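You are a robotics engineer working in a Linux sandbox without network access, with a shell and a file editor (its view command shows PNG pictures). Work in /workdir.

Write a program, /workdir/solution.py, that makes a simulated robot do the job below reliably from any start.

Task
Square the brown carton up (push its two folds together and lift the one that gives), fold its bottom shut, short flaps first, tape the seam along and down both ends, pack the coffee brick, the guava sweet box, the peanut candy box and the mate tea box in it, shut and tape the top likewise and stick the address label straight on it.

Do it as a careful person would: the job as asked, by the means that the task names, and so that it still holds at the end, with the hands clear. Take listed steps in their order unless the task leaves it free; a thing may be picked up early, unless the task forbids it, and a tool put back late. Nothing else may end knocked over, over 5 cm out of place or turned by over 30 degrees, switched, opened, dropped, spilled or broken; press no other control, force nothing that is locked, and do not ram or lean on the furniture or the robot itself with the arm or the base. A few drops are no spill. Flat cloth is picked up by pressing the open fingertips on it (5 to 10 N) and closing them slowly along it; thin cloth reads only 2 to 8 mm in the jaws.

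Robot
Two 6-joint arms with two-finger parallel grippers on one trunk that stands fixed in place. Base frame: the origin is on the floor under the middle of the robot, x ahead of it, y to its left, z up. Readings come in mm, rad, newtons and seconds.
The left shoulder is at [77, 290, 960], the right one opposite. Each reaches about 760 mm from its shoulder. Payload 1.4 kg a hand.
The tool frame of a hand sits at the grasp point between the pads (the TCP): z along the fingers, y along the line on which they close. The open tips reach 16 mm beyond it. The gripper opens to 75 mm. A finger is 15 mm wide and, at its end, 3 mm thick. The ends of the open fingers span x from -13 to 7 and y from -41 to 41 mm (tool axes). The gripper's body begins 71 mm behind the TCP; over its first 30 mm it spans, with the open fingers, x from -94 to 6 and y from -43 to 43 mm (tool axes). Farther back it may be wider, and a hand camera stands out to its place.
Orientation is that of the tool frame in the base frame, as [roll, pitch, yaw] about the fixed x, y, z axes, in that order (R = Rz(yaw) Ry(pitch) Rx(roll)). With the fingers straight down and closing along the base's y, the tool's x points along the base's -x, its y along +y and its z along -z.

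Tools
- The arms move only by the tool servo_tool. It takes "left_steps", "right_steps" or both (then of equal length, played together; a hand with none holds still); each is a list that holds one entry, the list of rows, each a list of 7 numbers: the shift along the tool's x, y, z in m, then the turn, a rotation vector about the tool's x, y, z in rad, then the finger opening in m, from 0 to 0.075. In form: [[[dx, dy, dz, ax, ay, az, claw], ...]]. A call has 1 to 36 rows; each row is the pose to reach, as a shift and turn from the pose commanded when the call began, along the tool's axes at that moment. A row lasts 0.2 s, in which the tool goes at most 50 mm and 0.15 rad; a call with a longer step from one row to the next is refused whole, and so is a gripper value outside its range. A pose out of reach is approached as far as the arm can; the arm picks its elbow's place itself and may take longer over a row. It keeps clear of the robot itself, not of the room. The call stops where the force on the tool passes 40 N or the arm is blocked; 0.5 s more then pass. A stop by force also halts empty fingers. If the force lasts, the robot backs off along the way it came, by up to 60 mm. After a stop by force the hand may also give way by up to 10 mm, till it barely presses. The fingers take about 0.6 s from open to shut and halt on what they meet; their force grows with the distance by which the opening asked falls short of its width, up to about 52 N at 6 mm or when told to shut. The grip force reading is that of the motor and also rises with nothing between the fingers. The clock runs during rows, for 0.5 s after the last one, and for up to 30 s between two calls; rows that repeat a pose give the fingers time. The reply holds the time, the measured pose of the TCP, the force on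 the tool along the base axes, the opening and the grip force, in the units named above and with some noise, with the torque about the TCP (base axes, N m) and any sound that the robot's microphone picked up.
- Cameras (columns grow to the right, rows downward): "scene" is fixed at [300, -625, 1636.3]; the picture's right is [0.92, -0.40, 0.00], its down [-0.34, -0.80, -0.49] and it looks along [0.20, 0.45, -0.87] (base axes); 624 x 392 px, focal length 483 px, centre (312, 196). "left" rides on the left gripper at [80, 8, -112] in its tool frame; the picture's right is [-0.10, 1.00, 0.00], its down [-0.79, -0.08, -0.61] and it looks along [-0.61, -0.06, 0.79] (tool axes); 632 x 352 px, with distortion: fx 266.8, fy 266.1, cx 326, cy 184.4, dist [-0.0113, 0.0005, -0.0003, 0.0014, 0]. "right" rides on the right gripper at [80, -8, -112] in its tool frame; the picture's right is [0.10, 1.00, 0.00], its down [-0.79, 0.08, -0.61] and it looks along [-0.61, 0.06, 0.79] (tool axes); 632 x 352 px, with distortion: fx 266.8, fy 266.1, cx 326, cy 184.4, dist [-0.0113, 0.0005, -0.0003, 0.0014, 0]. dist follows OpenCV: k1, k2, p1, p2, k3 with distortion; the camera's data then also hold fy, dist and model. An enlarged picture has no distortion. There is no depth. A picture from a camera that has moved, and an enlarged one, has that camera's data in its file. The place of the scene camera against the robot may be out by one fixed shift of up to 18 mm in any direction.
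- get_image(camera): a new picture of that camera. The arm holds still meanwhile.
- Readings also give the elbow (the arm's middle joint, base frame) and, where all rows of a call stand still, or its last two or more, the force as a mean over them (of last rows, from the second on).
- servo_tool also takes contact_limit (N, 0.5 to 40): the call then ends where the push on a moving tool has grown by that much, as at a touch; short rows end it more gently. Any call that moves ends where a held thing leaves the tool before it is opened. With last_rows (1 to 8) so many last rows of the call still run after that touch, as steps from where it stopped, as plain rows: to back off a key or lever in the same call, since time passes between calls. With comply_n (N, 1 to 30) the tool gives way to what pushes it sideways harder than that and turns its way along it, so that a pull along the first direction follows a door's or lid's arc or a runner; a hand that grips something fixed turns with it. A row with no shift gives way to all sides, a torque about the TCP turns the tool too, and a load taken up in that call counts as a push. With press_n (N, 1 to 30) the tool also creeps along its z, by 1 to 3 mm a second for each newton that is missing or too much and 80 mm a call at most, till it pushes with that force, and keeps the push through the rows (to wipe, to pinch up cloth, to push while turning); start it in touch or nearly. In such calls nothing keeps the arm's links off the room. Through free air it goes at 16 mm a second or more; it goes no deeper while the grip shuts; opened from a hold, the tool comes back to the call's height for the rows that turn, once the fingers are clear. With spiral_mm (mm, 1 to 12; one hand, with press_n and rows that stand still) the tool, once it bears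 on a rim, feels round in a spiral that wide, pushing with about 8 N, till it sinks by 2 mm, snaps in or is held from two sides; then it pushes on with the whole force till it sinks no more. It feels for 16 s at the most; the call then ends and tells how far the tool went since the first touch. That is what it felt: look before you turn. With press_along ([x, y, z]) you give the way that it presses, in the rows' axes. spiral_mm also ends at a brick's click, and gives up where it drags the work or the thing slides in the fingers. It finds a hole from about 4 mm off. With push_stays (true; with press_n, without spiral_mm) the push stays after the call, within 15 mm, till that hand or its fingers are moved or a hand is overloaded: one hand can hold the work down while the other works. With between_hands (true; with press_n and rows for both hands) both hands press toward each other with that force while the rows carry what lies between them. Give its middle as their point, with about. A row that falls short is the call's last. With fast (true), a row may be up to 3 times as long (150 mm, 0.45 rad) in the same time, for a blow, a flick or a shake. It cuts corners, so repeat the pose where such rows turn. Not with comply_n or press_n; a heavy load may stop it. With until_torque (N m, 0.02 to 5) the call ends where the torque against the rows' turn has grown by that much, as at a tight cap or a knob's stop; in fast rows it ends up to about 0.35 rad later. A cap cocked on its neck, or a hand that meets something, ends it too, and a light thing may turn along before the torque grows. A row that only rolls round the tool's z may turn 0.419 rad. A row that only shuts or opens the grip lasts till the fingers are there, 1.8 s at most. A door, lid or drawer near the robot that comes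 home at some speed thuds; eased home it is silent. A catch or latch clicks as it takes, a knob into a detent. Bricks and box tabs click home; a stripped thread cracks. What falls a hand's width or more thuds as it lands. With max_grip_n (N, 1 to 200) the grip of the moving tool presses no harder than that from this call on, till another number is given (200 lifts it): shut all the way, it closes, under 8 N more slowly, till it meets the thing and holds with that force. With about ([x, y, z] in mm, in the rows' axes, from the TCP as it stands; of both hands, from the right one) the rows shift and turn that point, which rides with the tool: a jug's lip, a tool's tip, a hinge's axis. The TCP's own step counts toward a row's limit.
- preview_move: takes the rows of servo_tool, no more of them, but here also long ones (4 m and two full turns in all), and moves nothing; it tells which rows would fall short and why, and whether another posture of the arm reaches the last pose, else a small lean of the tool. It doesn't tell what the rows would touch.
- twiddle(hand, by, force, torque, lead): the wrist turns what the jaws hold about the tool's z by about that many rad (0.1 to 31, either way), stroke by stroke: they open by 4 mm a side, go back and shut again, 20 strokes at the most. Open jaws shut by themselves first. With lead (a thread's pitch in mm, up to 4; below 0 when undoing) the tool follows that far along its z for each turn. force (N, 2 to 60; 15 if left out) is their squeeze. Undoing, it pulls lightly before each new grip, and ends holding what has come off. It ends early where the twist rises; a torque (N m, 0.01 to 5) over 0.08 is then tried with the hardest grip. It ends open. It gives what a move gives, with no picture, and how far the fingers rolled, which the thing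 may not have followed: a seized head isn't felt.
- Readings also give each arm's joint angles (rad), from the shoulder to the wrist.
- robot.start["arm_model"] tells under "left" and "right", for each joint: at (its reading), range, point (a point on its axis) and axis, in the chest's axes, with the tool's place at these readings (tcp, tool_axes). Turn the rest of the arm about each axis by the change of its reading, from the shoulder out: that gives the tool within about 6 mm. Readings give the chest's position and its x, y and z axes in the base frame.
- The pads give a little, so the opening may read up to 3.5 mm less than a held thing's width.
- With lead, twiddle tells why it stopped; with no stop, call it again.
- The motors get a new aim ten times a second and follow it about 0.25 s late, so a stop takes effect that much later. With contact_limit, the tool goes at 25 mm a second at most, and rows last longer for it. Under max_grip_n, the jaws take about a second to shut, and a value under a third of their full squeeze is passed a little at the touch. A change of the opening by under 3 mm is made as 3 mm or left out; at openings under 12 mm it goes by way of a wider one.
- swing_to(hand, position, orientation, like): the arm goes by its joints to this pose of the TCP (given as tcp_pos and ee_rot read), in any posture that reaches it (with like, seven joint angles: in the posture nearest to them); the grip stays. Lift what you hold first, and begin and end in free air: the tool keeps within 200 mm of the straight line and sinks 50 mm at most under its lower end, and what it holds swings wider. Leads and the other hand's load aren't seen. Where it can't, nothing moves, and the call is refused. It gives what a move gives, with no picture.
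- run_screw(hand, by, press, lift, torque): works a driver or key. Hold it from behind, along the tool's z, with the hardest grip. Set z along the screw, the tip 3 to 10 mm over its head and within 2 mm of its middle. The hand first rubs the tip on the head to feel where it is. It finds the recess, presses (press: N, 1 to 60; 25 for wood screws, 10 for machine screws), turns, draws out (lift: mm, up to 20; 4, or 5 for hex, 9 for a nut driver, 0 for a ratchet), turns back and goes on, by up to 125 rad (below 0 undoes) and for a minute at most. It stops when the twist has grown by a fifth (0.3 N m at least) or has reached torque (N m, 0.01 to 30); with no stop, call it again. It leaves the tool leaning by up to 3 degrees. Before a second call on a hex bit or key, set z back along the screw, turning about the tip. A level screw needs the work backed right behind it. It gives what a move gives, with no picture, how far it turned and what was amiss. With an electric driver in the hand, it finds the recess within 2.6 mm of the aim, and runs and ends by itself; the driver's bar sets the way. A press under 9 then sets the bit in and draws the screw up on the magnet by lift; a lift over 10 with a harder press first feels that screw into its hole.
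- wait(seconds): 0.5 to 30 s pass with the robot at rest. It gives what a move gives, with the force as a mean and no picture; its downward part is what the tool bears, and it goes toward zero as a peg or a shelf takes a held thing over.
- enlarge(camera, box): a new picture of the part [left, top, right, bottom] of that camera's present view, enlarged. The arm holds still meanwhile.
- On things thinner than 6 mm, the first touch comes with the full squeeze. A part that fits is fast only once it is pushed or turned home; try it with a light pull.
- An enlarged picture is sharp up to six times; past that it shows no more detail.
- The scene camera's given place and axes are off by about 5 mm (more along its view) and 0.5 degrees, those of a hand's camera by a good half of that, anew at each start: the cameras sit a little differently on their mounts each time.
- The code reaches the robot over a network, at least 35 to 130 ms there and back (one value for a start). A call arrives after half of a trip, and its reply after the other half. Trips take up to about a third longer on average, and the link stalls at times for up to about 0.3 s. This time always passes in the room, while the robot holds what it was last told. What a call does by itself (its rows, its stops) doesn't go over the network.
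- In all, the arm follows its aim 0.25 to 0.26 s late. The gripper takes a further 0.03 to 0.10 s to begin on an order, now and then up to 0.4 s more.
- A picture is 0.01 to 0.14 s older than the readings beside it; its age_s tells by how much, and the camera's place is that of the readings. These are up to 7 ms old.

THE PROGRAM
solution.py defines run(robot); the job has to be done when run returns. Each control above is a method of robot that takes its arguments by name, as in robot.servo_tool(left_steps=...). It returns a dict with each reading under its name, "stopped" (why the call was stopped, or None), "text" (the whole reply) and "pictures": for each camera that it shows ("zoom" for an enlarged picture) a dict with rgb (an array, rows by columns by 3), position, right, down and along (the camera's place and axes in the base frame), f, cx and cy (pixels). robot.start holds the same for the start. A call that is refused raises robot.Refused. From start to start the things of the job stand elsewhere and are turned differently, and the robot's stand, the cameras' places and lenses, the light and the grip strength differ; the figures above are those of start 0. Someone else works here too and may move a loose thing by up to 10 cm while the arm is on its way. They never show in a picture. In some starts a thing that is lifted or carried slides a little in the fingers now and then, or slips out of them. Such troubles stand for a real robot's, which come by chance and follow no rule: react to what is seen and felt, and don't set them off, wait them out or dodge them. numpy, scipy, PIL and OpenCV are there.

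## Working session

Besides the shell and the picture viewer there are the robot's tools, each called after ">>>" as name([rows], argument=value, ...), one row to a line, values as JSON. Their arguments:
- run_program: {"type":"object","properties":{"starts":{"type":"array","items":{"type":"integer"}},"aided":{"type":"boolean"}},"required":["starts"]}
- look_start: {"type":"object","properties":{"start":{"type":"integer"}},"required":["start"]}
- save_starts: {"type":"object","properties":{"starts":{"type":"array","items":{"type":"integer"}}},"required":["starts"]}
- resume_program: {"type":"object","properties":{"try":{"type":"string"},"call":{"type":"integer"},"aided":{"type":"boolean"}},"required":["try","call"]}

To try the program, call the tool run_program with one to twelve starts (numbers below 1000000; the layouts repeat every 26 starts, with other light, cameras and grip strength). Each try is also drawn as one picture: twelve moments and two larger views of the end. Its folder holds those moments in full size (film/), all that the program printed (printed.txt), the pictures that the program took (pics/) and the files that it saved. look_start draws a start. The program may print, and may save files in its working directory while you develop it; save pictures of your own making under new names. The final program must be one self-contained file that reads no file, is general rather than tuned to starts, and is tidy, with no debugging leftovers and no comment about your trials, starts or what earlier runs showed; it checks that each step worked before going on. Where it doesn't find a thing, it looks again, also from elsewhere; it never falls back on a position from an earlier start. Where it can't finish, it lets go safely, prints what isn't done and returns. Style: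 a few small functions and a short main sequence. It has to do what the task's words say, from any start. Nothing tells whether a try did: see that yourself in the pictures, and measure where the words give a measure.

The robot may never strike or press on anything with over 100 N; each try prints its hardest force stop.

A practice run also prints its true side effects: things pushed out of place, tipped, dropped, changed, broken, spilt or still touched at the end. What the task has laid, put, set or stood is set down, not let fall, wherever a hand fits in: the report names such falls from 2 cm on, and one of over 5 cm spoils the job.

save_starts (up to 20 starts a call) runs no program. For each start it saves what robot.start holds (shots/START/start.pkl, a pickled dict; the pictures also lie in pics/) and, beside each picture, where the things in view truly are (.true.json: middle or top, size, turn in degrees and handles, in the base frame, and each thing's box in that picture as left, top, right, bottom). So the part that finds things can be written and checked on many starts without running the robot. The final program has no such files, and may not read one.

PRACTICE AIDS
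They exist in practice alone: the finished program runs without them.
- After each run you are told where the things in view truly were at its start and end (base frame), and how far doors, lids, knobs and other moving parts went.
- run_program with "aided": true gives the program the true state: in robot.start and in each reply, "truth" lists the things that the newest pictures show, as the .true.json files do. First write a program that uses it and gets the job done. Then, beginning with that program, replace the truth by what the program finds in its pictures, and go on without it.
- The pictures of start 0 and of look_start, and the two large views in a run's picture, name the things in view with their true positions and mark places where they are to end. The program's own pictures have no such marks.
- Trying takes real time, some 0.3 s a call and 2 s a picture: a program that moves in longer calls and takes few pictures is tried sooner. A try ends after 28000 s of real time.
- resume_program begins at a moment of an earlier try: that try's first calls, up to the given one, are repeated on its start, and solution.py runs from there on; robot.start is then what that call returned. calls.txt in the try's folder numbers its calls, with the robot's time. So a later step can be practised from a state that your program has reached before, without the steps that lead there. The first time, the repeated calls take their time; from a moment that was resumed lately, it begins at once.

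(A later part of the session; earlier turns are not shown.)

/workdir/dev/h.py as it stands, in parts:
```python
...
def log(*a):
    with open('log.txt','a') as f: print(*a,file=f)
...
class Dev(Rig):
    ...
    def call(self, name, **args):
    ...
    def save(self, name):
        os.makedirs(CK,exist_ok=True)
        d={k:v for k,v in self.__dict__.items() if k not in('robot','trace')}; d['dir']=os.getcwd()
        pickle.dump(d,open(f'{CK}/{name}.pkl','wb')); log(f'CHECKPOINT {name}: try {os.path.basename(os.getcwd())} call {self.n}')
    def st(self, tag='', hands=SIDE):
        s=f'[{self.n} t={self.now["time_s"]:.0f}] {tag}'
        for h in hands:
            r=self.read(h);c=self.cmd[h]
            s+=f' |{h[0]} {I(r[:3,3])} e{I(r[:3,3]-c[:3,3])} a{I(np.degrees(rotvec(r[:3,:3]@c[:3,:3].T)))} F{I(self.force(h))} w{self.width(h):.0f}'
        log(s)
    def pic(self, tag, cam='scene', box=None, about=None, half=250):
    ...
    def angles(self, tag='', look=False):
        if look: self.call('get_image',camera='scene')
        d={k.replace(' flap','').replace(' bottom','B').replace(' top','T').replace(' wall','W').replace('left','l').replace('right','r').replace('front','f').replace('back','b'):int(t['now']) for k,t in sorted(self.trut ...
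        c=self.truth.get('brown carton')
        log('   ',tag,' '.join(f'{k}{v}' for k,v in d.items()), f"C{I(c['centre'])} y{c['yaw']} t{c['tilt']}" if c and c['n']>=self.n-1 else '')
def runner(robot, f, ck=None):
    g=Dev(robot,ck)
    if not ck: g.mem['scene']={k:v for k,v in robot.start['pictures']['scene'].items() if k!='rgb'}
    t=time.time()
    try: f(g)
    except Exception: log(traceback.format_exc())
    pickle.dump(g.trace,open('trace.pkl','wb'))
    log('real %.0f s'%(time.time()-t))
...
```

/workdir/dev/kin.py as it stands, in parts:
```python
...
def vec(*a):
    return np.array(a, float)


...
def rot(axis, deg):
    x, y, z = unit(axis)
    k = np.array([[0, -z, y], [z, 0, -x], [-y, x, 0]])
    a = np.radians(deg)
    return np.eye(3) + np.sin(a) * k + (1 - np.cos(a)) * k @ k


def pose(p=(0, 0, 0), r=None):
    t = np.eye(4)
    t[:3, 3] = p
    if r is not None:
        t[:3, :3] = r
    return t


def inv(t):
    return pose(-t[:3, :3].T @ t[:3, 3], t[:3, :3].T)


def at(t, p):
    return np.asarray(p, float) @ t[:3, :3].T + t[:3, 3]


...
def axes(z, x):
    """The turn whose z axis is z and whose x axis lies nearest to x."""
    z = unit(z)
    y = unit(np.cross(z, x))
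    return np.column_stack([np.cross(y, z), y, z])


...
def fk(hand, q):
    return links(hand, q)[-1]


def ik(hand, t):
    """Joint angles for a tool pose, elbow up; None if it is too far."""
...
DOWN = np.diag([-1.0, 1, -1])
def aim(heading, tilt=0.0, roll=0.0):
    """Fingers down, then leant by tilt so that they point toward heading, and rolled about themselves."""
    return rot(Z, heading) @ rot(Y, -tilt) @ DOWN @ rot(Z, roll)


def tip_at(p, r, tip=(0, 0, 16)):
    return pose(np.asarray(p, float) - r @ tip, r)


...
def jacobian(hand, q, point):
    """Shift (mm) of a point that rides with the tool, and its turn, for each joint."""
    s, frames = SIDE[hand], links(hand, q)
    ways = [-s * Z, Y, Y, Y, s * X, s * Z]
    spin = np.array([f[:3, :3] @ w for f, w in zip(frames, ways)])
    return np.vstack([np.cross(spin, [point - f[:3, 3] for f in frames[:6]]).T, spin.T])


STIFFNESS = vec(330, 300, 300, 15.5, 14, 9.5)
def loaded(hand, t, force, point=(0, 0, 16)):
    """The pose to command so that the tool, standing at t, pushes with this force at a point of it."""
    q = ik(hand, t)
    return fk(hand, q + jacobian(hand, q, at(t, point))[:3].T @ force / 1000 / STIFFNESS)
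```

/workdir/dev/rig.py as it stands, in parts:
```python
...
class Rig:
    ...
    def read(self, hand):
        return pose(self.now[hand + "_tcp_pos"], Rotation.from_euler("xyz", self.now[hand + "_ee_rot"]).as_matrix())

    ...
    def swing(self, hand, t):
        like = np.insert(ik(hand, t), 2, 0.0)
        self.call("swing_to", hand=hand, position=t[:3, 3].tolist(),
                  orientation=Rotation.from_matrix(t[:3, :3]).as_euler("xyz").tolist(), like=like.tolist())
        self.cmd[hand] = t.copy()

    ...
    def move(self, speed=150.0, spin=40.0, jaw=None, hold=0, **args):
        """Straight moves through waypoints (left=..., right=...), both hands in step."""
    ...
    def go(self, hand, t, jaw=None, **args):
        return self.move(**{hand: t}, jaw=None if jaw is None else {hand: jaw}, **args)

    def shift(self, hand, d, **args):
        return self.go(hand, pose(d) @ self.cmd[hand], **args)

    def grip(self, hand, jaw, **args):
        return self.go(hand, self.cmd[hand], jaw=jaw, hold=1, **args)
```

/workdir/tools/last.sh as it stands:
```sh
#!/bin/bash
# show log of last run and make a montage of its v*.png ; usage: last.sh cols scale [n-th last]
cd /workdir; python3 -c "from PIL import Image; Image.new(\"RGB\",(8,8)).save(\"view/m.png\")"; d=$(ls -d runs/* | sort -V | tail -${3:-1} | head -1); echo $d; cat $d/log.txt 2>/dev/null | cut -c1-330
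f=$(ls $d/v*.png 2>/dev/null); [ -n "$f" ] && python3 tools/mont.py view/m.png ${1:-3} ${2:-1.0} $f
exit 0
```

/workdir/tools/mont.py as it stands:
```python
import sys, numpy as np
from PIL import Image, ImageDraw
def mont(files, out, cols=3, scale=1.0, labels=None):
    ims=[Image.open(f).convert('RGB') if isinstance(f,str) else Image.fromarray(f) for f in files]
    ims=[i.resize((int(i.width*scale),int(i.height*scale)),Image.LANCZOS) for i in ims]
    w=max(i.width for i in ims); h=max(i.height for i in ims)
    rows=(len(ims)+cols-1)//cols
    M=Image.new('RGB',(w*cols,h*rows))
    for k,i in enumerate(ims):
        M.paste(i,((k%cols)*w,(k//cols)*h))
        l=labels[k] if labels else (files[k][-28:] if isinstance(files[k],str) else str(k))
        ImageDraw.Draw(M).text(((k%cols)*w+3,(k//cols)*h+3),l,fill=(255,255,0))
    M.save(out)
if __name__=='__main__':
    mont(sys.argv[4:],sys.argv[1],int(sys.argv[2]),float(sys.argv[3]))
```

>>> resume_program(try="022_start17", call=27, aided=true)

```text
start 17: the program ran to its end; ended at 81 s after 40 calls; force stops 0; side effects: none; picture: runs/027_start17/film.png
truly, at the start (base frame, mm): brown carton middle [487.0, -77.0, 742.0], turned -91.0 degrees; coffee brick middle [372.0, 210.0, 764.0], turned -85.0 degrees; brown carton inside top [442.0, -76.0, 818.0], turned -91.0 degrees; guava sweet box middle [378.0, 110.0, 761.0], turned -90.0 degrees; peanut candy box middle [458.0, 214.0, 763.0], turned -88.0 degrees; mate tea box middle [464.0, 115.0, 764.0], turned -84.0 degrees; address label middle [576.0, 105.0, 815.0], turned -91.0 degrees; pantry tray middle [418.0, 162.0, 746.0], turned -87.0 degrees; brown carton left bottom flap middle [403.0, -50.0, 748.0], turned to 0.0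 degrees (shut 90.0, open 0.0); brown carton front bottom flap middle [398.0, -75.0, 742.0], turned to 0.0 degrees (shut 90.0, open 0.0); label feeder middle [609.0, 105.0, 777.0], turned -91.0 degrees; brown carton left wall middle [487.0, -52.0, 748.0], turned to 2.0 degrees (shut 90.0, open 0.0); brown carton back bottom flap middle [395.0, -225.0, 751.0], turned to 0.0 degrees (shut 90.0, open 0.0); brown carton right bottom flap middle [398.0, -250.0, 744.0], turned to -0.0 degrees (shut 90.0, open 0.0); brown carton left top flap middle [572.0, -54.0, 748.0], turned to 0.0 degrees (shut 90.0, open 0.0); brown carton back wall middle [484.0, -227.0, 751.0], turned to 178.0 degrees (shut 90.0, open 0.0)
truly, at the end (base frame, mm): brown carton middle [464.0, -154.0, 742.0], turned -93.0 degrees; coffee brick middle [372.0, 210.0, 764.0], turned -85.0 degrees; brown carton inside top [419.0, -152.0, 818.0], turned -93.0 degrees; guava sweet box middle [378.0, 110.0, 761.0], turned -90.0 degrees; peanut candy box middle [458.0, 214.0, 763.0], turned -88.0 degrees; mate tea box middle [464.0, 115.0, 764.0], turned -84.0 degrees; address label middle [576.0, 105.0, 815.0], turned -91.0 degrees; brown carton back wall middle [462.0, -193.0, 890.0], turned to 105.2 degrees (shut 90.0, open 0.0); brown carton right wall middle [457.0, -275.0, 816.0], turned to 74.8 degrees (shut 90.0, open 0.0); brown carton back bottom flap middle [373.0, -188.0, 890.0], turned to 0.0 degrees (shut 90.0, open 0.0); brown carton right bottom flap middle [372.0, -270.0, 815.0], turned to 0.0 degrees (shut 90.0, open 0.0); brown carton back top flap middle [550.0, -198.0, 890.0], turned to 0.0 degrees (shut 90.0, open 0.0); brown carton right top flap middle [542.0, -280.0, 815.0], turned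 to 0.0 degrees (shut 90.0, open 0.0); pantry tray middle [418.0, 162.0, 746.0], turned -87.0 degrees; brown carton left bottom flap middle [384.0, -67.0, 817.0], turned to 0.0 degrees (shut 90.0, open 0.0); brown carton left wall middle [469.0, -72.0, 817.0], turned to 74.8 degrees (shut 90.0, open 0.0)
truly, parts that move: brown carton left bottom flap turns from 90 (shut) to 0 (open) degrees: 0 at the start, 0 to 0 on the way, 0 at the end; brown carton front bottom flap turns from 90 (shut) to 0 (open) degrees: 0 at the start, 0 to 0 on the way, 0 at the end; brown carton left wall turns from 90 (shut) to 0 (open) degrees: 2 at the start, 2 to 129.6 on the way, 74.8 at the end; brown carton back bottom flap turns from 90 (shut) to 0 (open) degrees: 0 at the start, 0 to 0 on the way, 0 at the end; brown carton right bottom flap turns from 90 (shut) to 0 (open) degrees: -0 at the start, -0 to -0 on the way, 0 at the end; brown carton left top flap turns from 90 (shut) to 0 (open) degrees: 0 at the start, 0 to 0 on the way, 0 at the end; brown carton back wall turns from 90 (shut) to 0 (open) degrees: 178 at the start, 50.4 to 178 on the way, 105.2 at the end; brown carton right wall turns from 90 (shut) to 0 (open) degrees: 2 at the start, 2 to 129.6 on the way, 74.8 at the end
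```

```bash
cd /workdir && tools/last.sh 2 0.7
```

```text
runs/027_start17
[30 t=42]  |l (468,-57,755) e(2,2,2) a(0,-1,-1) F(-4,5,2) w0 |r (440,-425,756) e(-1,-10,2) a(-2,-1,1) F(1,-11,9) w10
[31 t=44]  |l (467,-59,756) e(-1,17,-6) a(4,0,0) F(-4,10,2) w0 |r (441,-424,759) e(3,-23,-14) a(-7,-2,3) F(-3,-7,-1) w10
[249.5   0.6   9. ]
[35 t=48] 25 |l (466,-60,756) e(-1,21,-9) a(5,0,0) F(5,9,6) w0 |r (445,-410,814) e(3,-25,-14) a(-6,-3,3) F(2,-14,2) w9
     bW155 fB0 fT0 lB0 lT0 lW24 rB0 rT0 rW24 C(461,-164,742) y-94.0 t0
[37 t=50] 40 |l (467,-58,756) e(-1,15,-4) a(4,0,0) F(4,7,6) w0 |r (443,-387,850) e(0,-17,-6) a(-4,-2,2) F(0,-11,5) w10
     bB0 bT0 bW139 fB0 fT0 lB0 lT0 lW40 rB0 rT0 rW40 C(461,-164,742) y-94.0 t0
[39 t=51] 55 |l (467,-58,756) e(-1,13,-3) a(3,0,0) F(-4,9,3) w0 |r (445,-355,879) e(-2,-9,0) a(-2,-1,1) F(3,-9,8) w10
     bB0 bT0 bW121 fB0 lB0 lT0 lW58 rB0 rW58 C(460,-164,742) y-94.0 t0
[41 t=53] 70 |l (467,-58,755) e(-1,11,-2) a(2,0,0) F(-3,8,4) w0 |r (448,-317,896) e(-2,-2,2) a(0,0,0) F(2,-4,7) w10
     bB0 bT0 bW105 fB0 lB0 lT0 lW75 rB0 rW75 C(460,-165,743) y-94.0 t1
[43 t=54] 80 |l (467,-58,755) e(0,10,-1) a(2,0,0) F(-1,6,5) w0 |r (450,-292,902) e(-3,0,2) a(1,0,0) F(3,-4,5) w10
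     bB0 bT0 bW94 fB0 lB0 lT0 lW85 rB0 rW85 C(460,-165,743) y-94.0 t1
[45 t=56] 90 |l (467,-58,756) e(-1,10,-1) a(2,0,0) F(5,4,6) w0 |r (452,-267,903) e(-2,1,1) a(1,1,1) F(1,-1,3) w10
     bB0 bT0 bW84 fB0 lB0 lT0 lW95 rB0 rT0 rW95 C(460,-165,743) y-94.0 t1
CHECKPOINT sq2: try 027_start17 call 47
     bB0 bT0 bW85 fB0 lB0 rB0 rT0 rW94 C(461,-165,742) y-94.0 t0
[51 t=61] 100 |r (453,-246,900) e(-2,6,4) a(3,0,1) F(3,-1,5) w10
     bB0 bT0 bW77 fB0 lB0 lW102 rB0 rT0 rW102 C(461,-164,742) y-94.0 t0
[53 t=62] 110 |r (455,-224,894) e(-2,5,6) a(2,0,1) F(1,0,2) w10
     bB0 bT0 bW69 fB0 lB0 lW110 rB0 rT0 rW110 C(461,-163,742) y-94.0 t0
[55 t=63] 120 |r (457,-202,882) e(-1,5,6) a(2,0,0) F(-2,0,4) w10
     bB0 bT0 bW58 fB0 lB0 lW121 rB0 rT0 rW121 C(461,-162,742) y-94.0 t0
[57 t=65] 130 |r (456,-186,865) e(-3,1,3) a(1,0,1) F(0,-1,2) w10
     bB0 bT0 bW50 fB0 lB0 lT0 lW129 rB0 rT0 rW129 C(461,-161,742) y-94.0 t0
     bB0 bT0 bW92 fB0 lB0 lW87 rB0 rT0 rW87 
    free bB0 bT0 bW105 fB0 lB0 lW74 rB0 rT0 rW74 
    free bB0 bT0 bW105 fB0 lB0 lW74 rB0 rT0 rW74 
CHECKPOINT sq3: try 027_start17 call 67
real 48 s
```

View /workdir/view/m.png

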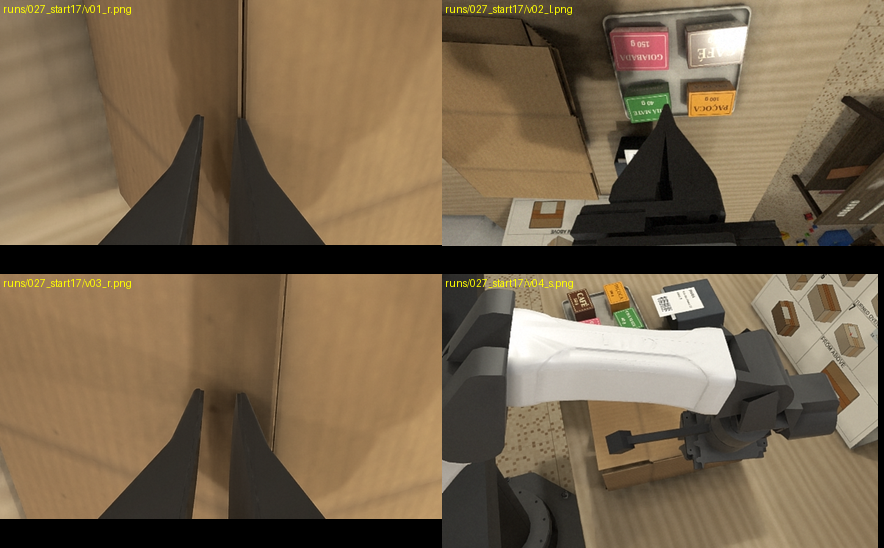

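```bash
cd /workdir && cp solution.py dev/exp_square.py
cat > solution.py <<'E'
import sys; sys.path.insert(0,'/workdir/dev')
from h import *
def ang(g,k='left wall',dry=90):
    g.call('get_image',camera='scene')
    if g.truth[k]['n']<g.n and k=='left wall': k='right wall'
    return dry if DRY else g.truth[k]['now']
def main(g):
    C=g.mem['C']; ex=C[:3,0]; ey=C[:3,1]; g.mem['skip']=['label feeder']; yaw=-94
    def way(a): return ex*np.cos(np.radians(a))+Z*np.sin(np.radians(a))
    g.move(left=pose(ex*85)@g.cmd['left'],right=pose(ex*85)@g.cmd['right'],speed=50)
    g.move(left=pose(-ex*60+Z*110)@g.cmd['left'],right=pose(ex*90+Z*10)@g.cmd['right'],speed=60); g.go('left',tip_at((380,200,900),aim(-90,30))); g.angles(look=True)
    R=aim(0)
    for top,hold in ((130,0),(130,10),(145,0),(155,0),(165,0)):
        a=ang(g); c=g.truth['brown carton']; B=vec(*c['centre'])+ex*(100-35)+Z*5
        if DRY: B=at(C,(150,0,7))
        g.go('right',[pose(Z*20)@g.cmd['right'],tip_at(B+150*way(a)+Z*30,R)],jaw=30); g.go('right',loaded('right',tip_at(B+150*way(a),R),-Z*4),speed=40)
        arc=[loaded('right',tip_at(B+150*way(x),R),-way(x)*4-Z*2-ex*1.5) for x in np.linspace(a,top,8)]
        g.go('right',arc,speed=70)
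        if hold: g.call('wait',seconds=hold)
        m=ang(g); g.go('right',arc[::-1][:-1],speed=70); g.shift('right',Z*30,speed=50); r=ang(g); log('max',m,'rest',r,g.truth['brown carton']['centre'])
        if r>87 and not DRY: break
    g.shift('right',(0,-150,30)); g.angles(look=True); g.pic('s',about=at(C,(80,0,70))); g.save('sq3')
def run(robot): runner(robot,main,'sq2')
E
python3 tools/dry.py 17 sq2
```

```text
!! reach left [ 15.  11.   7.   1. -11. -90. -90. -90. -90.]
!! reach left [-90. -90. -90. -90. -90. -90. -90. -90. -90. -90. -90.]
!! reach right [11.  9.  8.  7.  6.  4.  3.  1. -0. -2. -4.]
!! reach right [-10.  -1.   4.   7.   9.   9.]
!! reach right [ 9.  7.  5.  3.  1. -3.]
dry ok, sim time 70
```

>>> resume_program(try="027_start17", call=47, aided=true)

```text
start 17: the program ran to its end; ended at 109 s after 48 calls; force stops 0; side effects: none; picture: runs/028_start17/film.png
truly, at the start (base frame, mm): brown carton middle [487.0, -77.0, 742.0], turned -91.0 degrees; coffee brick middle [372.0, 210.0, 764.0], turned -85.0 degrees; brown carton inside top [442.0, -76.0, 818.0], turned -91.0 degrees; guava sweet box middle [378.0, 110.0, 761.0], turned -90.0 degrees; peanut candy box middle [458.0, 214.0, 763.0], turned -88.0 degrees; mate tea box middle [464.0, 115.0, 764.0], turned -84.0 degrees; address label middle [576.0, 105.0, 815.0], turned -91.0 degrees; pantry tray middle [418.0, 162.0, 746.0], turned -87.0 degrees; brown carton left bottom flap middle [403.0, -50.0, 748.0], turned to 0.0 degrees (shut 90.0, open 0.0); brown carton front bottom flap middle [398.0, -75.0, 742.0], turned to 0.0 degrees (shut 90.0, open 0.0); label feeder middle [609.0, 105.0, 777.0], turned -91.0 degrees; brown carton left wall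 middle [487.0, -52.0, 748.0], turned to 2.0 degrees (shut 90.0, open 0.0); brown carton back bottom flap middle [395.0, -225.0, 751.0], turned to 0.0 degrees (shut 90.0, open 0.0); brown carton right bottom flap middle [398.0, -250.0, 744.0], turned to -0.0 degrees (shut 90.0, open 0.0); brown carton left top flap middle [572.0, -54.0, 748.0], turned to 0.0 degrees (shut 90.0, open 0.0); brown carton back wall middle [484.0, -227.0, 751.0], turned to 178.0 degrees (shut 90.0, open 0.0)
truly, at the end (base frame, mm): brown carton middle [449.0, -200.0, 742.0], turned -100.0 degrees; coffee brick middle [372.0, 210.0, 764.0], turned -85.0 degrees; brown carton inside top [405.0, -192.0, 818.0], turned -100.0 degrees; guava sweet box middle [378.0, 110.0, 761.0], turned -90.0 degrees; peanut candy box middle [458.0, 214.0, 763.0], turned -88.0 degrees; mate tea box middle [464.0, 115.0, 764.0], turned -84.0 degrees; address label middle [576.0, 105.0, 815.0], turned -91.0 degrees; brown carton back wall middle [428.0, -318.0, 836.0], turned to 143.0 degrees (shut 90.0, open 0.0); brown carton back top flap middle [516.0, -333.0, 836.0], turned to 0.0 degrees (shut 90.0, open 0.0); pantry tray middle [418.0, 162.0, 746.0], turned -87.0 degrees; brown carton back bottom flap middle [341.0, -303.0, 836.0], turned to 0.0 degrees (shut 90.0, open 0.0); brown carton right wall middle [421.0, -359.0, 787.0], turned to 37.0 degrees (shut 90.0, open 0.0); brown carton right top flap middle [505.0, -373.0, 787.0], turned to 0.0 degrees (shut 90.0, open 0.0); brown carton left wall middle [456.0, -159.0, 790.0], turned to 37.0 degrees (shut 90.0, open 0.0); brown carton left top flap middle [539.0, -174.0, 790.0], turned to 0.0 degrees (shut 90.0, open 0.0); brown carton left bottom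 flap middle [372.0, -145.0, 790.0], turned to 0.1 degrees (shut 90.0, open 0.0)
truly, parts that move: brown carton left bottom flap turns from 90 (shut) to 0 (open) degrees: 0 at the start, 0 to 0.1 on the way, 0.1 at the end; brown carton front bottom flap turns from 90 (shut) to 0 (open) degrees: 0 at the start, 0 to 0 on the way, -0 at the end; brown carton left wall turns from 90 (shut) to 0 (open) degrees: 2 at the start, 2 to 95.6 on the way, 37 at the end; brown carton back bottom flap turns from 90 (shut) to 0 (open) degrees: 0 at the start, 0 to 0 on the way, 0 at the end; brown carton right bottom flap turns from 90 (shut) to 0 (open) degrees: -0 at the start, -0 to -0 on the way, -0 at the end; brown carton left top flap turns from 90 (shut) to 0 (open) degrees: 0 at the start, 0 to 0 on the way, 0 at the end; brown carton back wall turns from 90 (shut) to 0 (open) degrees: 178 at the start, 84.4 to 178 on the way, 143 at the end; brown carton right wall turns from 90 (shut) to 0 (open) degrees: 2 at the start, 2 to 95.6 on the way, 37 at the end
```

```bash
cd /workdir && tools/last.sh 2 0.7
```

```text
runs/028_start17
!! reach left [ 15.  11.   7.   1. -11. -90. -90. -90. -90.]
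  # 48 left hand out of reach, approached as far as the arm can: row 6 (row 6: the arm is stretched; short by 7.0 mm and 0.0 rad)
!! reach left [-90. -90. -90. -90. -90. -90. -90. -90. -90. -90. -90.]
!! reach right [11.  9.  8.  7.  6.  4.  3.  1. -0. -2. -4.]
     bB0 bT0 bW143 fT1 rB0 rT0 rW37 C(449,-200,742) y-100.0 t0
!! reach right [-10.   2.  10.  17.  22.]
  # 53 right hand out of reach, approached as far as the arm can: row 1 (row 1: joint 4 at its end (1 is at the shoulder); short by 11.0 mm and 0.0 rad)
  # 55 right hand out of reach, approached as far as the arm can: row 7 (row 7: joint 4 at its end (1 is at the shoulder); short by 12.0 mm and 0.0 rad)
  # 57 right hand out of reach, approached as far as the arm can: row 2 (row 2: joint 4 at its end (1 is at the shoulder); short by 6.0 mm and 0.0 rad)
  # 58 right hand out of reach, approached as far as the arm can: row 1 (row 1: joint 4 at its end (1 is at the shoulder); short by 7.0 mm and 0.0 rad)
max 37.0 rest 37.0 [449.0, -200.0, 742.0]
  # 61 right hand out of reach, approached as far as the arm can: row 1 (row 1: joint 4 at its end (1 is at the shoulder); short by 18.0 mm and 0.0 rad)
  # 63 right hand out of reach, approached as far as the arm can: row 6 (row 6: joint 4 at its end (1 is at the shoulder); short by 8.0 mm and 0.0 rad)
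  # 66 right hand out of reach, approached as far as the arm can: row 3 (row 3: joint 4 at its end (1 is at the shoulder); short by 12.0 mm and 0.0 rad)
  # 67 right hand out of reach, approached as far as the arm can: row 1 (row 1: joint 4 at its end (1 is at the shoulder); short by 8.0 mm and 0.0 rad)
max 37.0 rest 37.0 [449.0, -200.0, 742.0]
  # 70 right hand out of reach, approached as far as the arm can: row 1 (row 1: joint 4 at its end (1 is at the shoulder); short by 18.0 mm and 0.0 rad)
  # 72 right hand out of reach, approached as far as the arm can: row 5 (row 5: joint 4 at its end (1 is at the shoulder); short by 6.0 mm and 0.0 rad)
  # 74 right hand out of reach, approached as far as the arm can: row 2 (row 2: joint 4 at its end (1 is at the shoulder); short by 7.0 mm and 0.0 rad)
  # 75 right hand out of reach, approached as far as the arm can: row 1 (row 1: joint 4 at its end (1 is at the shoulder); short by 9.0 mm and 0.0 rad)
max 37.0 rest 37.0 [449.0, -200.0, 742.0]
  # 78 right hand out of reach, approached as far as the arm can: row 1 (row 1: joint 4 at its end (1 is at the shoulder); short by 17.0 mm and 0.0 rad)
  # 80 right hand out of reach, approached as far as the arm can: row 5 (row 5: joint 4 at its end (1 is at the shoulder); short by 14.0 mm and 0.0 rad)
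  # 82 right hand out of reach, approached as far as the arm can: row 2 (row 2: joint 4 at its end (1 is at the shoulder); short by 6.0 mm and 0.0 rad)
  # 83 right hand out of reach, approached as far as the arm can: row 1 (row 1: joint 4 at its end (1 is at the shoulder); short by 7.0 mm and 0.0 rad)
max 37.0 rest 37.0 [449.0, -200.0, 742.0]
  # 86 right hand out of reach, approached as far as the arm can: row 1 (row 1: joint 4 at its end (1 is at the shoulder); short by 17.0 mm and 0.0 rad)
  # 88 right hand out of reach, approached as far as the arm can: row 5 (row 5: joint 4 at its end (1 is at the shoulder); short by 5.0 mm and 0.0 rad)
  # 90 right hand out of reach, approached as far as the arm can: row 2 (row 2: joint 4 at its end (1 is at the shoulder); short by 8.0 mm and 0.0 rad)
  # 91 right hand out of reach, approached as far as the arm can: row 1 (row 1: joint 4 at its end (1 is at the shoulder); short by 7.0 mm and 0.0 rad)
max 37.0 rest 37.0 [449.0, -200.0, 742.0]
!! reach right [15. 13. 10.  7.  3. -1.]
  # 93 right hand out of reach, approached as far as the arm can: row 4 (row 4: joint 4 at its end (1 is at the shoulder); short by 17.0 mm and 0.0 rad)
     bB0 bT0 bW143 lB0 lT0 lW37 rB0 rT0 rW37 C(449,-200,742) y-100.0 t0
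CHECKPOINT sq3: try 028_start17 call 95
real 42 s
```

View /workdir/view/m.png

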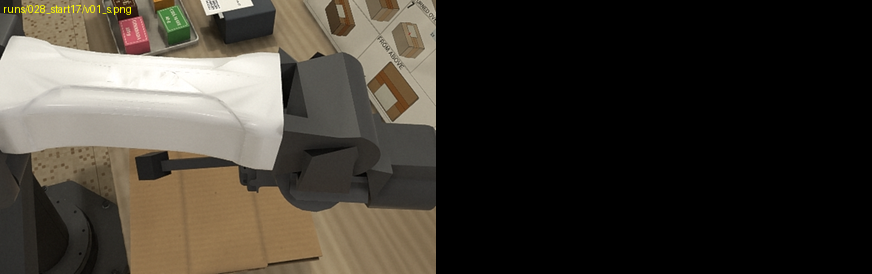

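```bash
cd /workdir
ls runs/002_start1 runs/003_start4 runs/005_start13 runs/005_start13/pics runs/007_start4
```

```text
runs/002_start1:
pics

runs/003_start4:
c1.png
c2.png
c3.png
c4.png
calls.txt
card.png
carton.png
film
film.png
lab.png
pics
printed.txt
solution.py

runs/005_start13:
calls.txt
e1.png
e2.png
film
film.png
grip.png
gun.png
gun2.png
gun3.png
pics
printed.txt
solution.py

runs/005_start13/pics:
000_left.json
000_left.png
000_right.json
000_right.png
000_scene.json
000_scene.png
001_zoom.json
001_zoom.png
002_zoom.json
002_zoom.png
003_zoom.json
003_zoom.png
004_zoom.json
004_zoom.png
005_zoom.json
005_zoom.png
006_zoom.json
006_zoom.png

runs/007_start4:
calls.txt
film
film.png
gun.pkl
log.txt
pics
printed.txt
solution.py
v01_s.png
v02_g.png
v03_gz.png
v04_g.png
v05_gz.png
v06_g.png
v07_gz.png
```

```bash
cd /workdir && python3 tools/mont.py view/m.png 2 0.85 runs/007_start4/v03_gz.png runs/007_start4/v05_gz.png runs/007_start4/v07_gz.png runs/005_start13/gun2.png; cat runs/007_start4/log.txt | cut -c1-400
```

```text
-90.0 [ 497.  -459.9  942.2]
!! reach right [ 12.   3.  -8. -90. -90. -90. -90.]
  # 4 right hand out of reach, approached as far as the arm can: row 3 (row 3: joint 4 at its end (1 is at the shoulder); short by 19.0 mm and 0.07 rad)
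[4 t=4] gun | r [ 389.8 -385.8  945.2] e[-107.2   74.1    3. ] a[  1.2 -26.    3. ] F[-3.   0.6 -1. ] w75.1
-90.0 [ 597.6 -439.9  872.2]
!! reach right [-90. -90. -90. -90. -90.]
  # 7 right hand out of reach, approached as far as the arm can: row 1 (row 1: joint 4 at its end (1 is at the shoulder); short by 19.0 mm and 0.0 rad)
[7 t=5] gun | r [ 392.5 -384.7  943.8] e[-205.1   55.2   71.6] a[  1.3 -25.    3.3] F[-1.8  0.5 -1. ] w75.1
-90.0 [ 410.1 -469.9  892.5]
!! reach right [-90. -90. -90. -90. -90. -90. -90.]
[10 t=8] gun | r [ 211.  -422.7  885.1] e[-199.1   47.2   -7.4] a[  1.3 -23.7   2.3] F[ 0.5 -0.6 -0.9] w75.1
{'name': 'red tape gun', 'centre': [509.0, -458.0, 769.0], 'size': [307.0, 125.0, 58.0], 'yaw': -3.0, 'tilt': 0, 'foot_top_z': [740.0, 798.0], 'handles': [[414.0, -471.0, 769.0]], 'n': 12}
real 8 s
```

View /workdir/view/m.png

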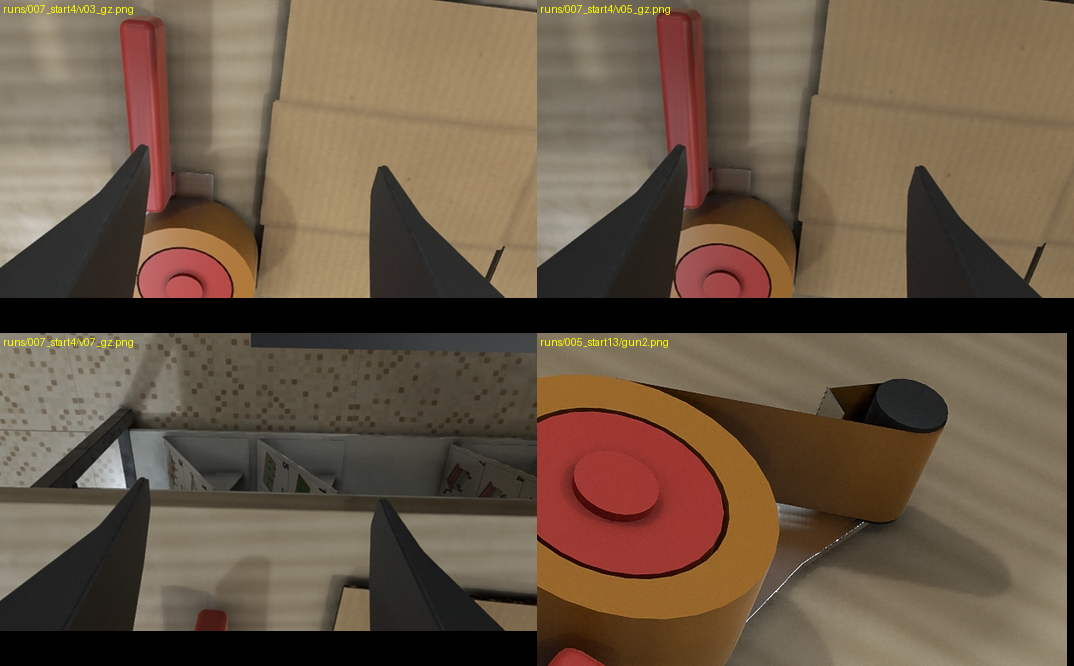

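```bash
cd /workdir && cat > solution.py <<'E'
import sys; sys.path.insert(0,'/workdir/dev')
from h import *
def gun(g):
    t=g.truth.get('red tape gun') or dict(centre=[482,-431,769],yaw=-5); return pose(t['centre'],rot(Z,t['yaw']))
def main(g):
    g.swing('right',tip_at((500,-440,860),DOWN)); g.pic('a','right'); g.pic('az','right',box=[226,120,426,270]); G=gun(g); log(g.truth.get('red tape gun'))
    g.go('right',tip_at(at(G,(70,-30,70)),aim(-100,0))); g.pic('b','right')
    g.go('right',tip_at(at(G,(0,0,90)),aim(0,0))); g.go('right',tip_at(at(G,(40,30,70)),aim(80,0))); g.pic('c','right')
    p=at(G,(-70,-17,-4)); R=G[:3,:3]@aim(0)
    g.go('right',pose(p+Z*100,R)); g.go('right',pose(p,R),speed=60); g.pic('pre','right'); g.grip('right',0); g.st('grip',['right']); g.pic('grip','right')
    g.mem['hold']=inv(g.read('right'))@G; g.mem['skip']=['red tape gun']
    g.shift('right',Z*120,speed=80); g.st('lift',['right']); g.pic('lift','right'); g.pic('s'); log(g.truth.get('red tape gun')); g.save('gun0')
    R=aim(0,90,0)
    g.go('right',pose((400,-400,900),aim(0,0,0)))
    for roll in (-90,):
        g.go('right',[pose((420,-380,950),aim(0,0,roll)),pose((480,-330,1000),aim(0,90,roll))]); g.st('up',['right']); g.pic('s'); g.pic('r','right');log(g.truth.get('red tape gun'))
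    g.save('gun1')
def run(robot): runner(robot,main)
E
python3 tools/dry.py 17; python3 - <<'E'
import sys; sys.path.insert(0,'/workdir/dev')
from kin import *
for r in (-90,0,90): print(r,aim(0,90,r).round(1).T.tolist())
E
```

```text
!! reach right [ -2. -90. -90. -90. -90. -90. -90. -90. -90. -90. -90. -90. -90.]
!! reach right [-90. -90. -90. -90. -90. -90. -90.  -4.   3.   6.   8.  10.  12.]
dry ok, sim time 26
-90 [[-0.0, -1.0, -0.0], [-0.0, 0.0, -1.0], [1.0, 0.0, -0.0]]
0 [[-0.0, 0.0, -1.0], [0.0, 1.0, 0.0], [1.0, 0.0, -0.0]]
90 [[-0.0, 1.0, -0.0], [0.0, 0.0, 1.0], [1.0, 0.0, -0.0]]
```

```bash
cd /workdir && cat > solution.py <<'E'
import sys; sys.path.insert(0,'/workdir/dev')
from h import *
def gun(g):
    t=g.truth.get('red tape gun') or dict(centre=[482,-431,769],yaw=-5); return pose(t['centre'],rot(Z,t['yaw']))
def main(g):
    g.swing('left',tip_at((300,300,950),DOWN))
    g.swing('right',tip_at((490,-440,850),DOWN)); g.pic('a','right'); G=gun(g); log(g.truth.get('red tape gun'))
    g.go('right',tip_at(at(G,(10,-20,60)),aim(-50,0))); g.pic('b','right')
    g.go('right',tip_at(at(G,(0,0,90)),aim(0,0))); g.go('right',tip_at(at(G,(40,20,60)),aim(70,0))); g.pic('c','right')
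    p=at(G,(-60,-17,-2)); R=G[:3,:3]@aim(0,40)
    g.go('right',pose(p+Z*100,R)); g.go('right',pose(p,R),speed=60); g.pic('pre','right'); g.grip('right',0); g.st('grip',['right'])
    g.mem['hold']=H=inv(g.read('right'))@G; g.mem['skip']=['red tape gun']
    g.shift('right',Z*150,speed=80); g.st('lift',['right']); g.pic('lift','right'); g.save('gun0')
    def hand(p,R): return pose(p,R)@pose((-153,0,0))@inv(H)
    D=axes(-Y,-Z)
    g.go('right',hand((520,-150,830),rot(Y,-25)@D)); g.st('up',['right']); g.pic('r','right')
    R=aim(-90,52); cam=vec(450,120,900); g.swing('left',pose(cam-R@vec(80,8,-112),R)); g.pic('l','left'); log(g.truth.get('red tape gun'))
    g.pic('s'); g.save('gun1')
def run(robot): runner(robot,main)
E
python3 tools/dry.py 17
```

```text
dry ok, sim time 25
```

>>> run_program(starts=[17], aided=true)

```text
start 17: the program ran to its end; ended at 25 s after 19 calls; force stops 0; side effects: wj gun is still touched; picture: runs/029_start17/film.png
truly, at the start (base frame, mm): brown carton middle [487.0, -77.0, 742.0], turned -91.0 degrees; coffee brick middle [372.0, 210.0, 764.0], turned -85.0 degrees; brown carton inside top [442.0, -76.0, 818.0], turned -91.0 degrees; guava sweet box middle [378.0, 110.0, 761.0], turned -90.0 degrees; peanut candy box middle [458.0, 214.0, 763.0], turned -88.0 degrees; mate tea box middle [464.0, 115.0, 764.0], turned -84.0 degrees; address label middle [576.0, 105.0, 815.0], turned -91.0 degrees; pantry tray middle [418.0, 162.0, 746.0], turned -87.0 degrees; brown carton left bottom flap middle [403.0, -50.0, 748.0], turned to 0.0 degrees (shut 90.0, open 0.0); brown carton front bottom flap middle [398.0, -75.0, 742.0], turned to 0.0 degrees (shut 90.0, open 0.0); label feeder middle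 [609.0, 105.0, 777.0], turned -91.0 degrees; brown carton left wall middle [487.0, -52.0, 748.0], turned to 2.0 degrees (shut 90.0, open 0.0); brown carton back bottom flap middle [395.0, -225.0, 751.0], turned to 0.0 degrees (shut 90.0, open 0.0); brown carton right bottom flap middle [398.0, -250.0, 744.0], turned to -0.0 degrees (shut 90.0, open 0.0); brown carton left top flap middle [572.0, -54.0, 748.0], turned to 0.0 degrees (shut 90.0, open 0.0); brown carton back wall middle [484.0, -227.0, 751.0], turned to 178.0 degrees (shut 90.0, open 0.0)
truly, at the end (base frame, mm): coffee brick middle [372.0, 210.0, 764.0], turned -85.0 degrees; brown carton inside top [442.0, -76.0, 818.0], turned -91.0 degrees; guava sweet box middle [378.0, 110.0, 761.0], turned -90.0 degrees; peanut candy box middle [458.0, 214.0, 763.0], turned -88.0 degrees; mate tea box middle [464.0, 115.0, 764.0], turned -84.0 degrees; address label middle [576.0, 105.0, 815.0], turned -91.0 degrees; red tape gun middle [448.0, -165.0, 950.0], turned -13.0 degrees; brown carton left bottom flap middle [403.0, -50.0, 748.0], turned to 0.0 degrees (shut 90.0, open 0.0); brown carton left wall middle [487.0, -52.0, 748.0], turned to 2.0 degrees (shut 90.0, open 0.0); brown carton front bottom flap middle [398.0, -75.0, 742.0], turned to 0.0 degrees (shut 90.0, open 0.0); brown carton left top flap middle [572.0, -54.0, 748.0], turned to 0.0 degrees (shut 90.0, open 0.0); brown carton front top flap middle [576.0, -79.0, 742.0], turned to 0.0 degrees (shut 90.0, open 0.0); pantry tray middle [418.0, 162.0, 746.0], turned -87.0 degrees; label feeder middle [609.0, 105.0, 777.0], turned -91.0 degrees; brown carton back bottom flap middle [395.0, -225.0, 751.0], turned to 0.0 degrees (shut 90.0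, open 0.0); brown carton back wall middle [484.0, -227.0, 751.0], turned to 178.0 degrees (shut 90.0, open 0.0)
truly, parts that move: brown carton left bottom flap turns from 90 (shut) to 0 (open) degrees: 0 at the start, 0 to 0 on the way, 0 at the end; brown carton front bottom flap turns from 90 (shut) to 0 (open) degrees: 0 at the start, 0 to 0 on the way, 0 at the end; brown carton left wall turns from 90 (shut) to 0 (open) degrees: 2 at the start, 2 to 2 on the way, 2 at the end; brown carton back bottom flap turns from 90 (shut) to 0 (open) degrees: 0 at the start, 0 to 0 on the way, 0 at the end; brown carton right bottom flap turns from 90 (shut) to 0 (open) degrees: -0 at the start, -0 to -0 on the way, -0 at the end; brown carton left top flap turns from 90 (shut) to 0 (open) degrees: 0 at the start, 0 to 0 on the way, 0 at the end; brown carton back wall turns from 90 (shut) to 0 (open) degrees: 178 at the start, 178 to 178 on the way, 178 at the end; brown carton right wall turns from 90 (shut) to 0 (open) degrees: 2 at the start, 2 to 2 on the way, 2 at the end
```

```bash
cd /workdir && tools/last.sh 3 0.8
```

```text
runs/029_start17
{'name': 'red tape gun', 'centre': [484.0, -448.0, 769.0], 'size': [307.0, 125.0, 58.0], 'yaw': -2.0, 'tilt': 0, 'foot_top_z': [740.0, 798.0], 'handles': [[390.0, -462.0, 769.0]], 'n': 3}
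[12 t=17] grip |r (424,-464,768) e(0,-2,1) a(-1,0,0) F(0,0,1) w22
[13 t=20] lift |r (412,-460,906) e(-11,3,-10) a(1,3,0) F(0,-1,-6) w22
CHECKPOINT gun0: try 029_start17 call 14
[15 t=23] up |r (407,-155,998) e(-7,-6,-17) a(-4,3,0) F(2,0,-3) w22
{'name': 'red tape gun', 'centre': [448.0, -165.0, 950.0], 'size': [307.0, 125.0, 58.0], 'yaw': -13.0, 'tilt': 87, 'foot_top_z': [784.0, 1116.0], 'handles': [[405.0, -158.0, 1034.0]], 'n': 18}
CHECKPOINT gun1: try 029_start17 call 19
real 26 s
```

View /workdir/view/m.png

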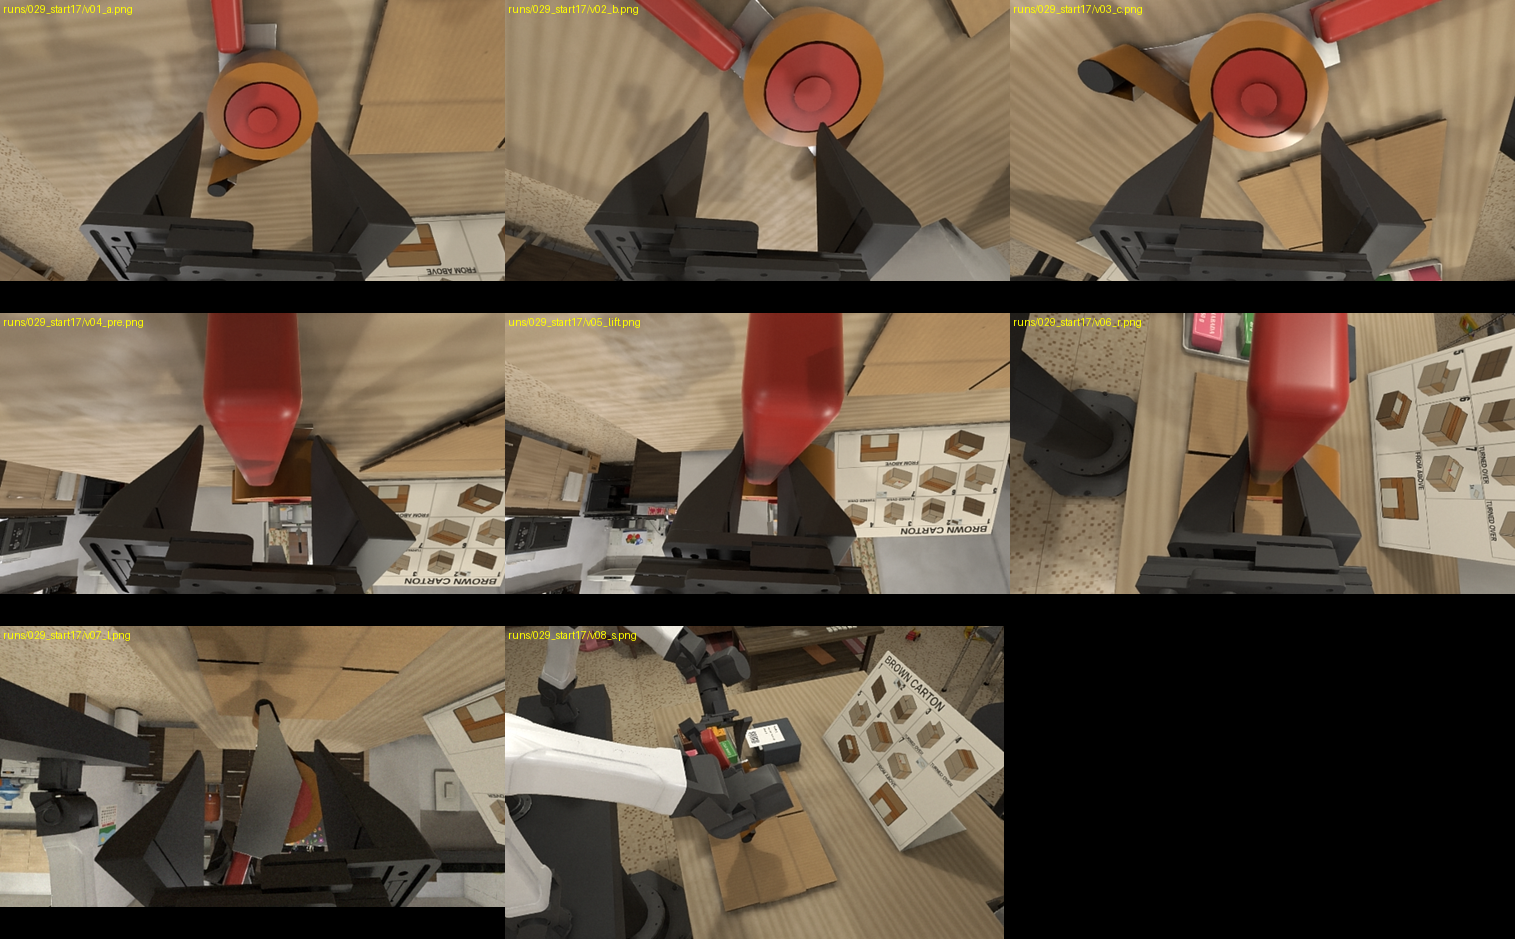

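```bash
cd /workdir && cat > tools/rect.py <<'E'
import sys,pickle,cv2; sys.path.insert(0,'/workdir/dev')
from kin import *
DIST=np.array([-0.0113,0.0005,-0.0003,0.0014,0])
def project(p,P):
    q=(P-np.array(p['position']))@np.array([p['right'],p['down'],p['along']]).T
    x=q[...,0]/q[...,2]; y=q[...,1]/q[...,2]
    if 'dist' in p:
        k1,k2,p1,p2,k3=p['dist']; r=x*x+y*y; s=1+k1*r+k2*r*r+k3*r**3
        x,y=x*s+2*p1*x*y+p2*(r+2*x*x),y*s+p1*(r+2*y*y)+2*p2*x*y
    return np.stack([x*p['f']+p['cx'],y*p.get('fy',p['f'])+p['cy']],-1)
def rect(p,F,xr,yr,s,step=20,gamma=0.7):
    a,b=np.meshgrid(np.arange(xr[0]*s,xr[1]*s)/s,np.arange(yr[1]*s,yr[0]*s,-1)/s)
    u=project(p,at(F,np.stack([a,b,0*a],-1))).astype(np.float32)
    im=cv2.remap(p['rgb'],u[...,0],u[...,1],cv2.INTER_CUBIC); im=(255*(im/255.)**gamma).astype(np.uint8); o=im.copy()
    for k in range(-1000,1000,step):
        c=(0,255,255) if k%100 else (0,0,255)
        cv2.line(o,(int((k-xr[0])*s),0),(int((k-xr[0])*s),9999),c,1); cv2.line(o,(0,int((yr[1]-k)*s)),(9999,int((yr[1]-k)*s)),c,1)
    return (im*.6+o*.4).astype(np.uint8)
E
python3 - <<'E'
import sys; sys.path.insert(0,'/workdir/tools')
from rect import *
p=pickle.load(open('runs/029_start17/v03_c.pkl','rb')); print(p.keys())
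a=rect(p,pose((484,-448,794),rot(Z,-2)),(-160,200),(-80,80),3.5)
cv2.imwrite('view/m.png',a[...,::-1])
E
```

```text
dict_keys(['position', 'right', 'down', 'along', 'f', 'cx', 'cy', 'fy', 'dist', 'model', 'age_s', 'rgb', 'cam', 'now', 'cmd', 'truth', 'known'])
```

View /workdir/view/m.png

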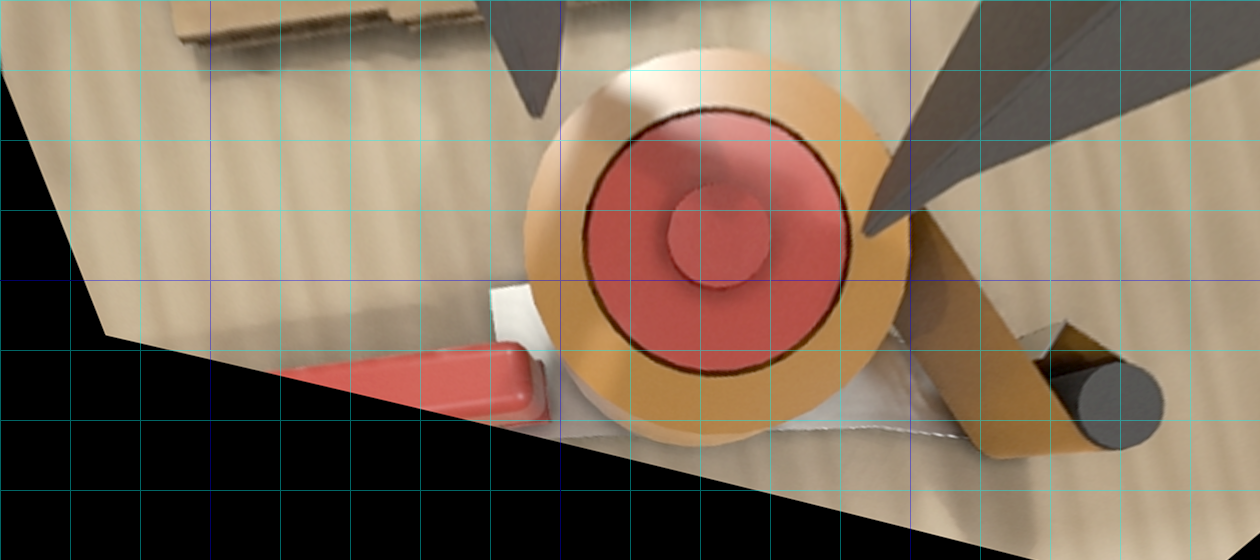

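```bash
cd /workdir
cat > solution.py <<'E'
import sys; sys.path.insert(0,'/workdir/dev')
from h import *
ROLLER=vec(141,-50,0)
def main(g):
    H=g.mem['hold']; D=axes(-Y,-Z)
    def hand(p,gam,F=(0,0,0)):
        T=pose(p,rot(Y,gam)@D)@pose(-ROLLER)@inv(H)
        q=ik('right',T); tau=jacobian('right',q,at(T@H,(30,0,0)))[:3].T@(Z*5)+jacobian('right',q,vec(*p))[:3].T@vec(*F)
        return fk('right',q+tau/1000/STIFFNESS)
    def tell(tag):
        g.st(tag,['right']); g.pic(tag,'left'); t=g.truth['red tape gun']; log('   ',t['centre'],t['foot_top_z'],t['yaw'],t['tilt'],[k for k in g.truth if 'tape' in k])
    R=aim(-90,40); g.go('left',[tip_at((470,-30,860),R),tip_at((470,-40,790),R)]); g.go('left',loaded('left',tip_at((470,-40,748),R),-Z*12),speed=40)
    g.go('right',hand((550,-230,800),-15)); tell('a')
    g.go('right',hand((550,-230,765),-15,-Z*5),speed=30); tell('b'); g.save('gun2')
    g.go('right',hand((500,-230,765),-15,-Z*5),speed=40); tell('c')
    g.go('right',hand((430,-230,765),-15,-Z*5),speed=40); tell('d'); g.save('gun3')
    g.go('right',hand((410,-230,800),-15),speed=40); tell('e'); g.pic('s',about=(480,-200,760),half=200)
def run(robot): runner(robot,main,'gun1')
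E
python3 tools/dry.py 17 gun1
```

```text
!! near 21 left mate tea box -12
dry ok, sim time 14
```

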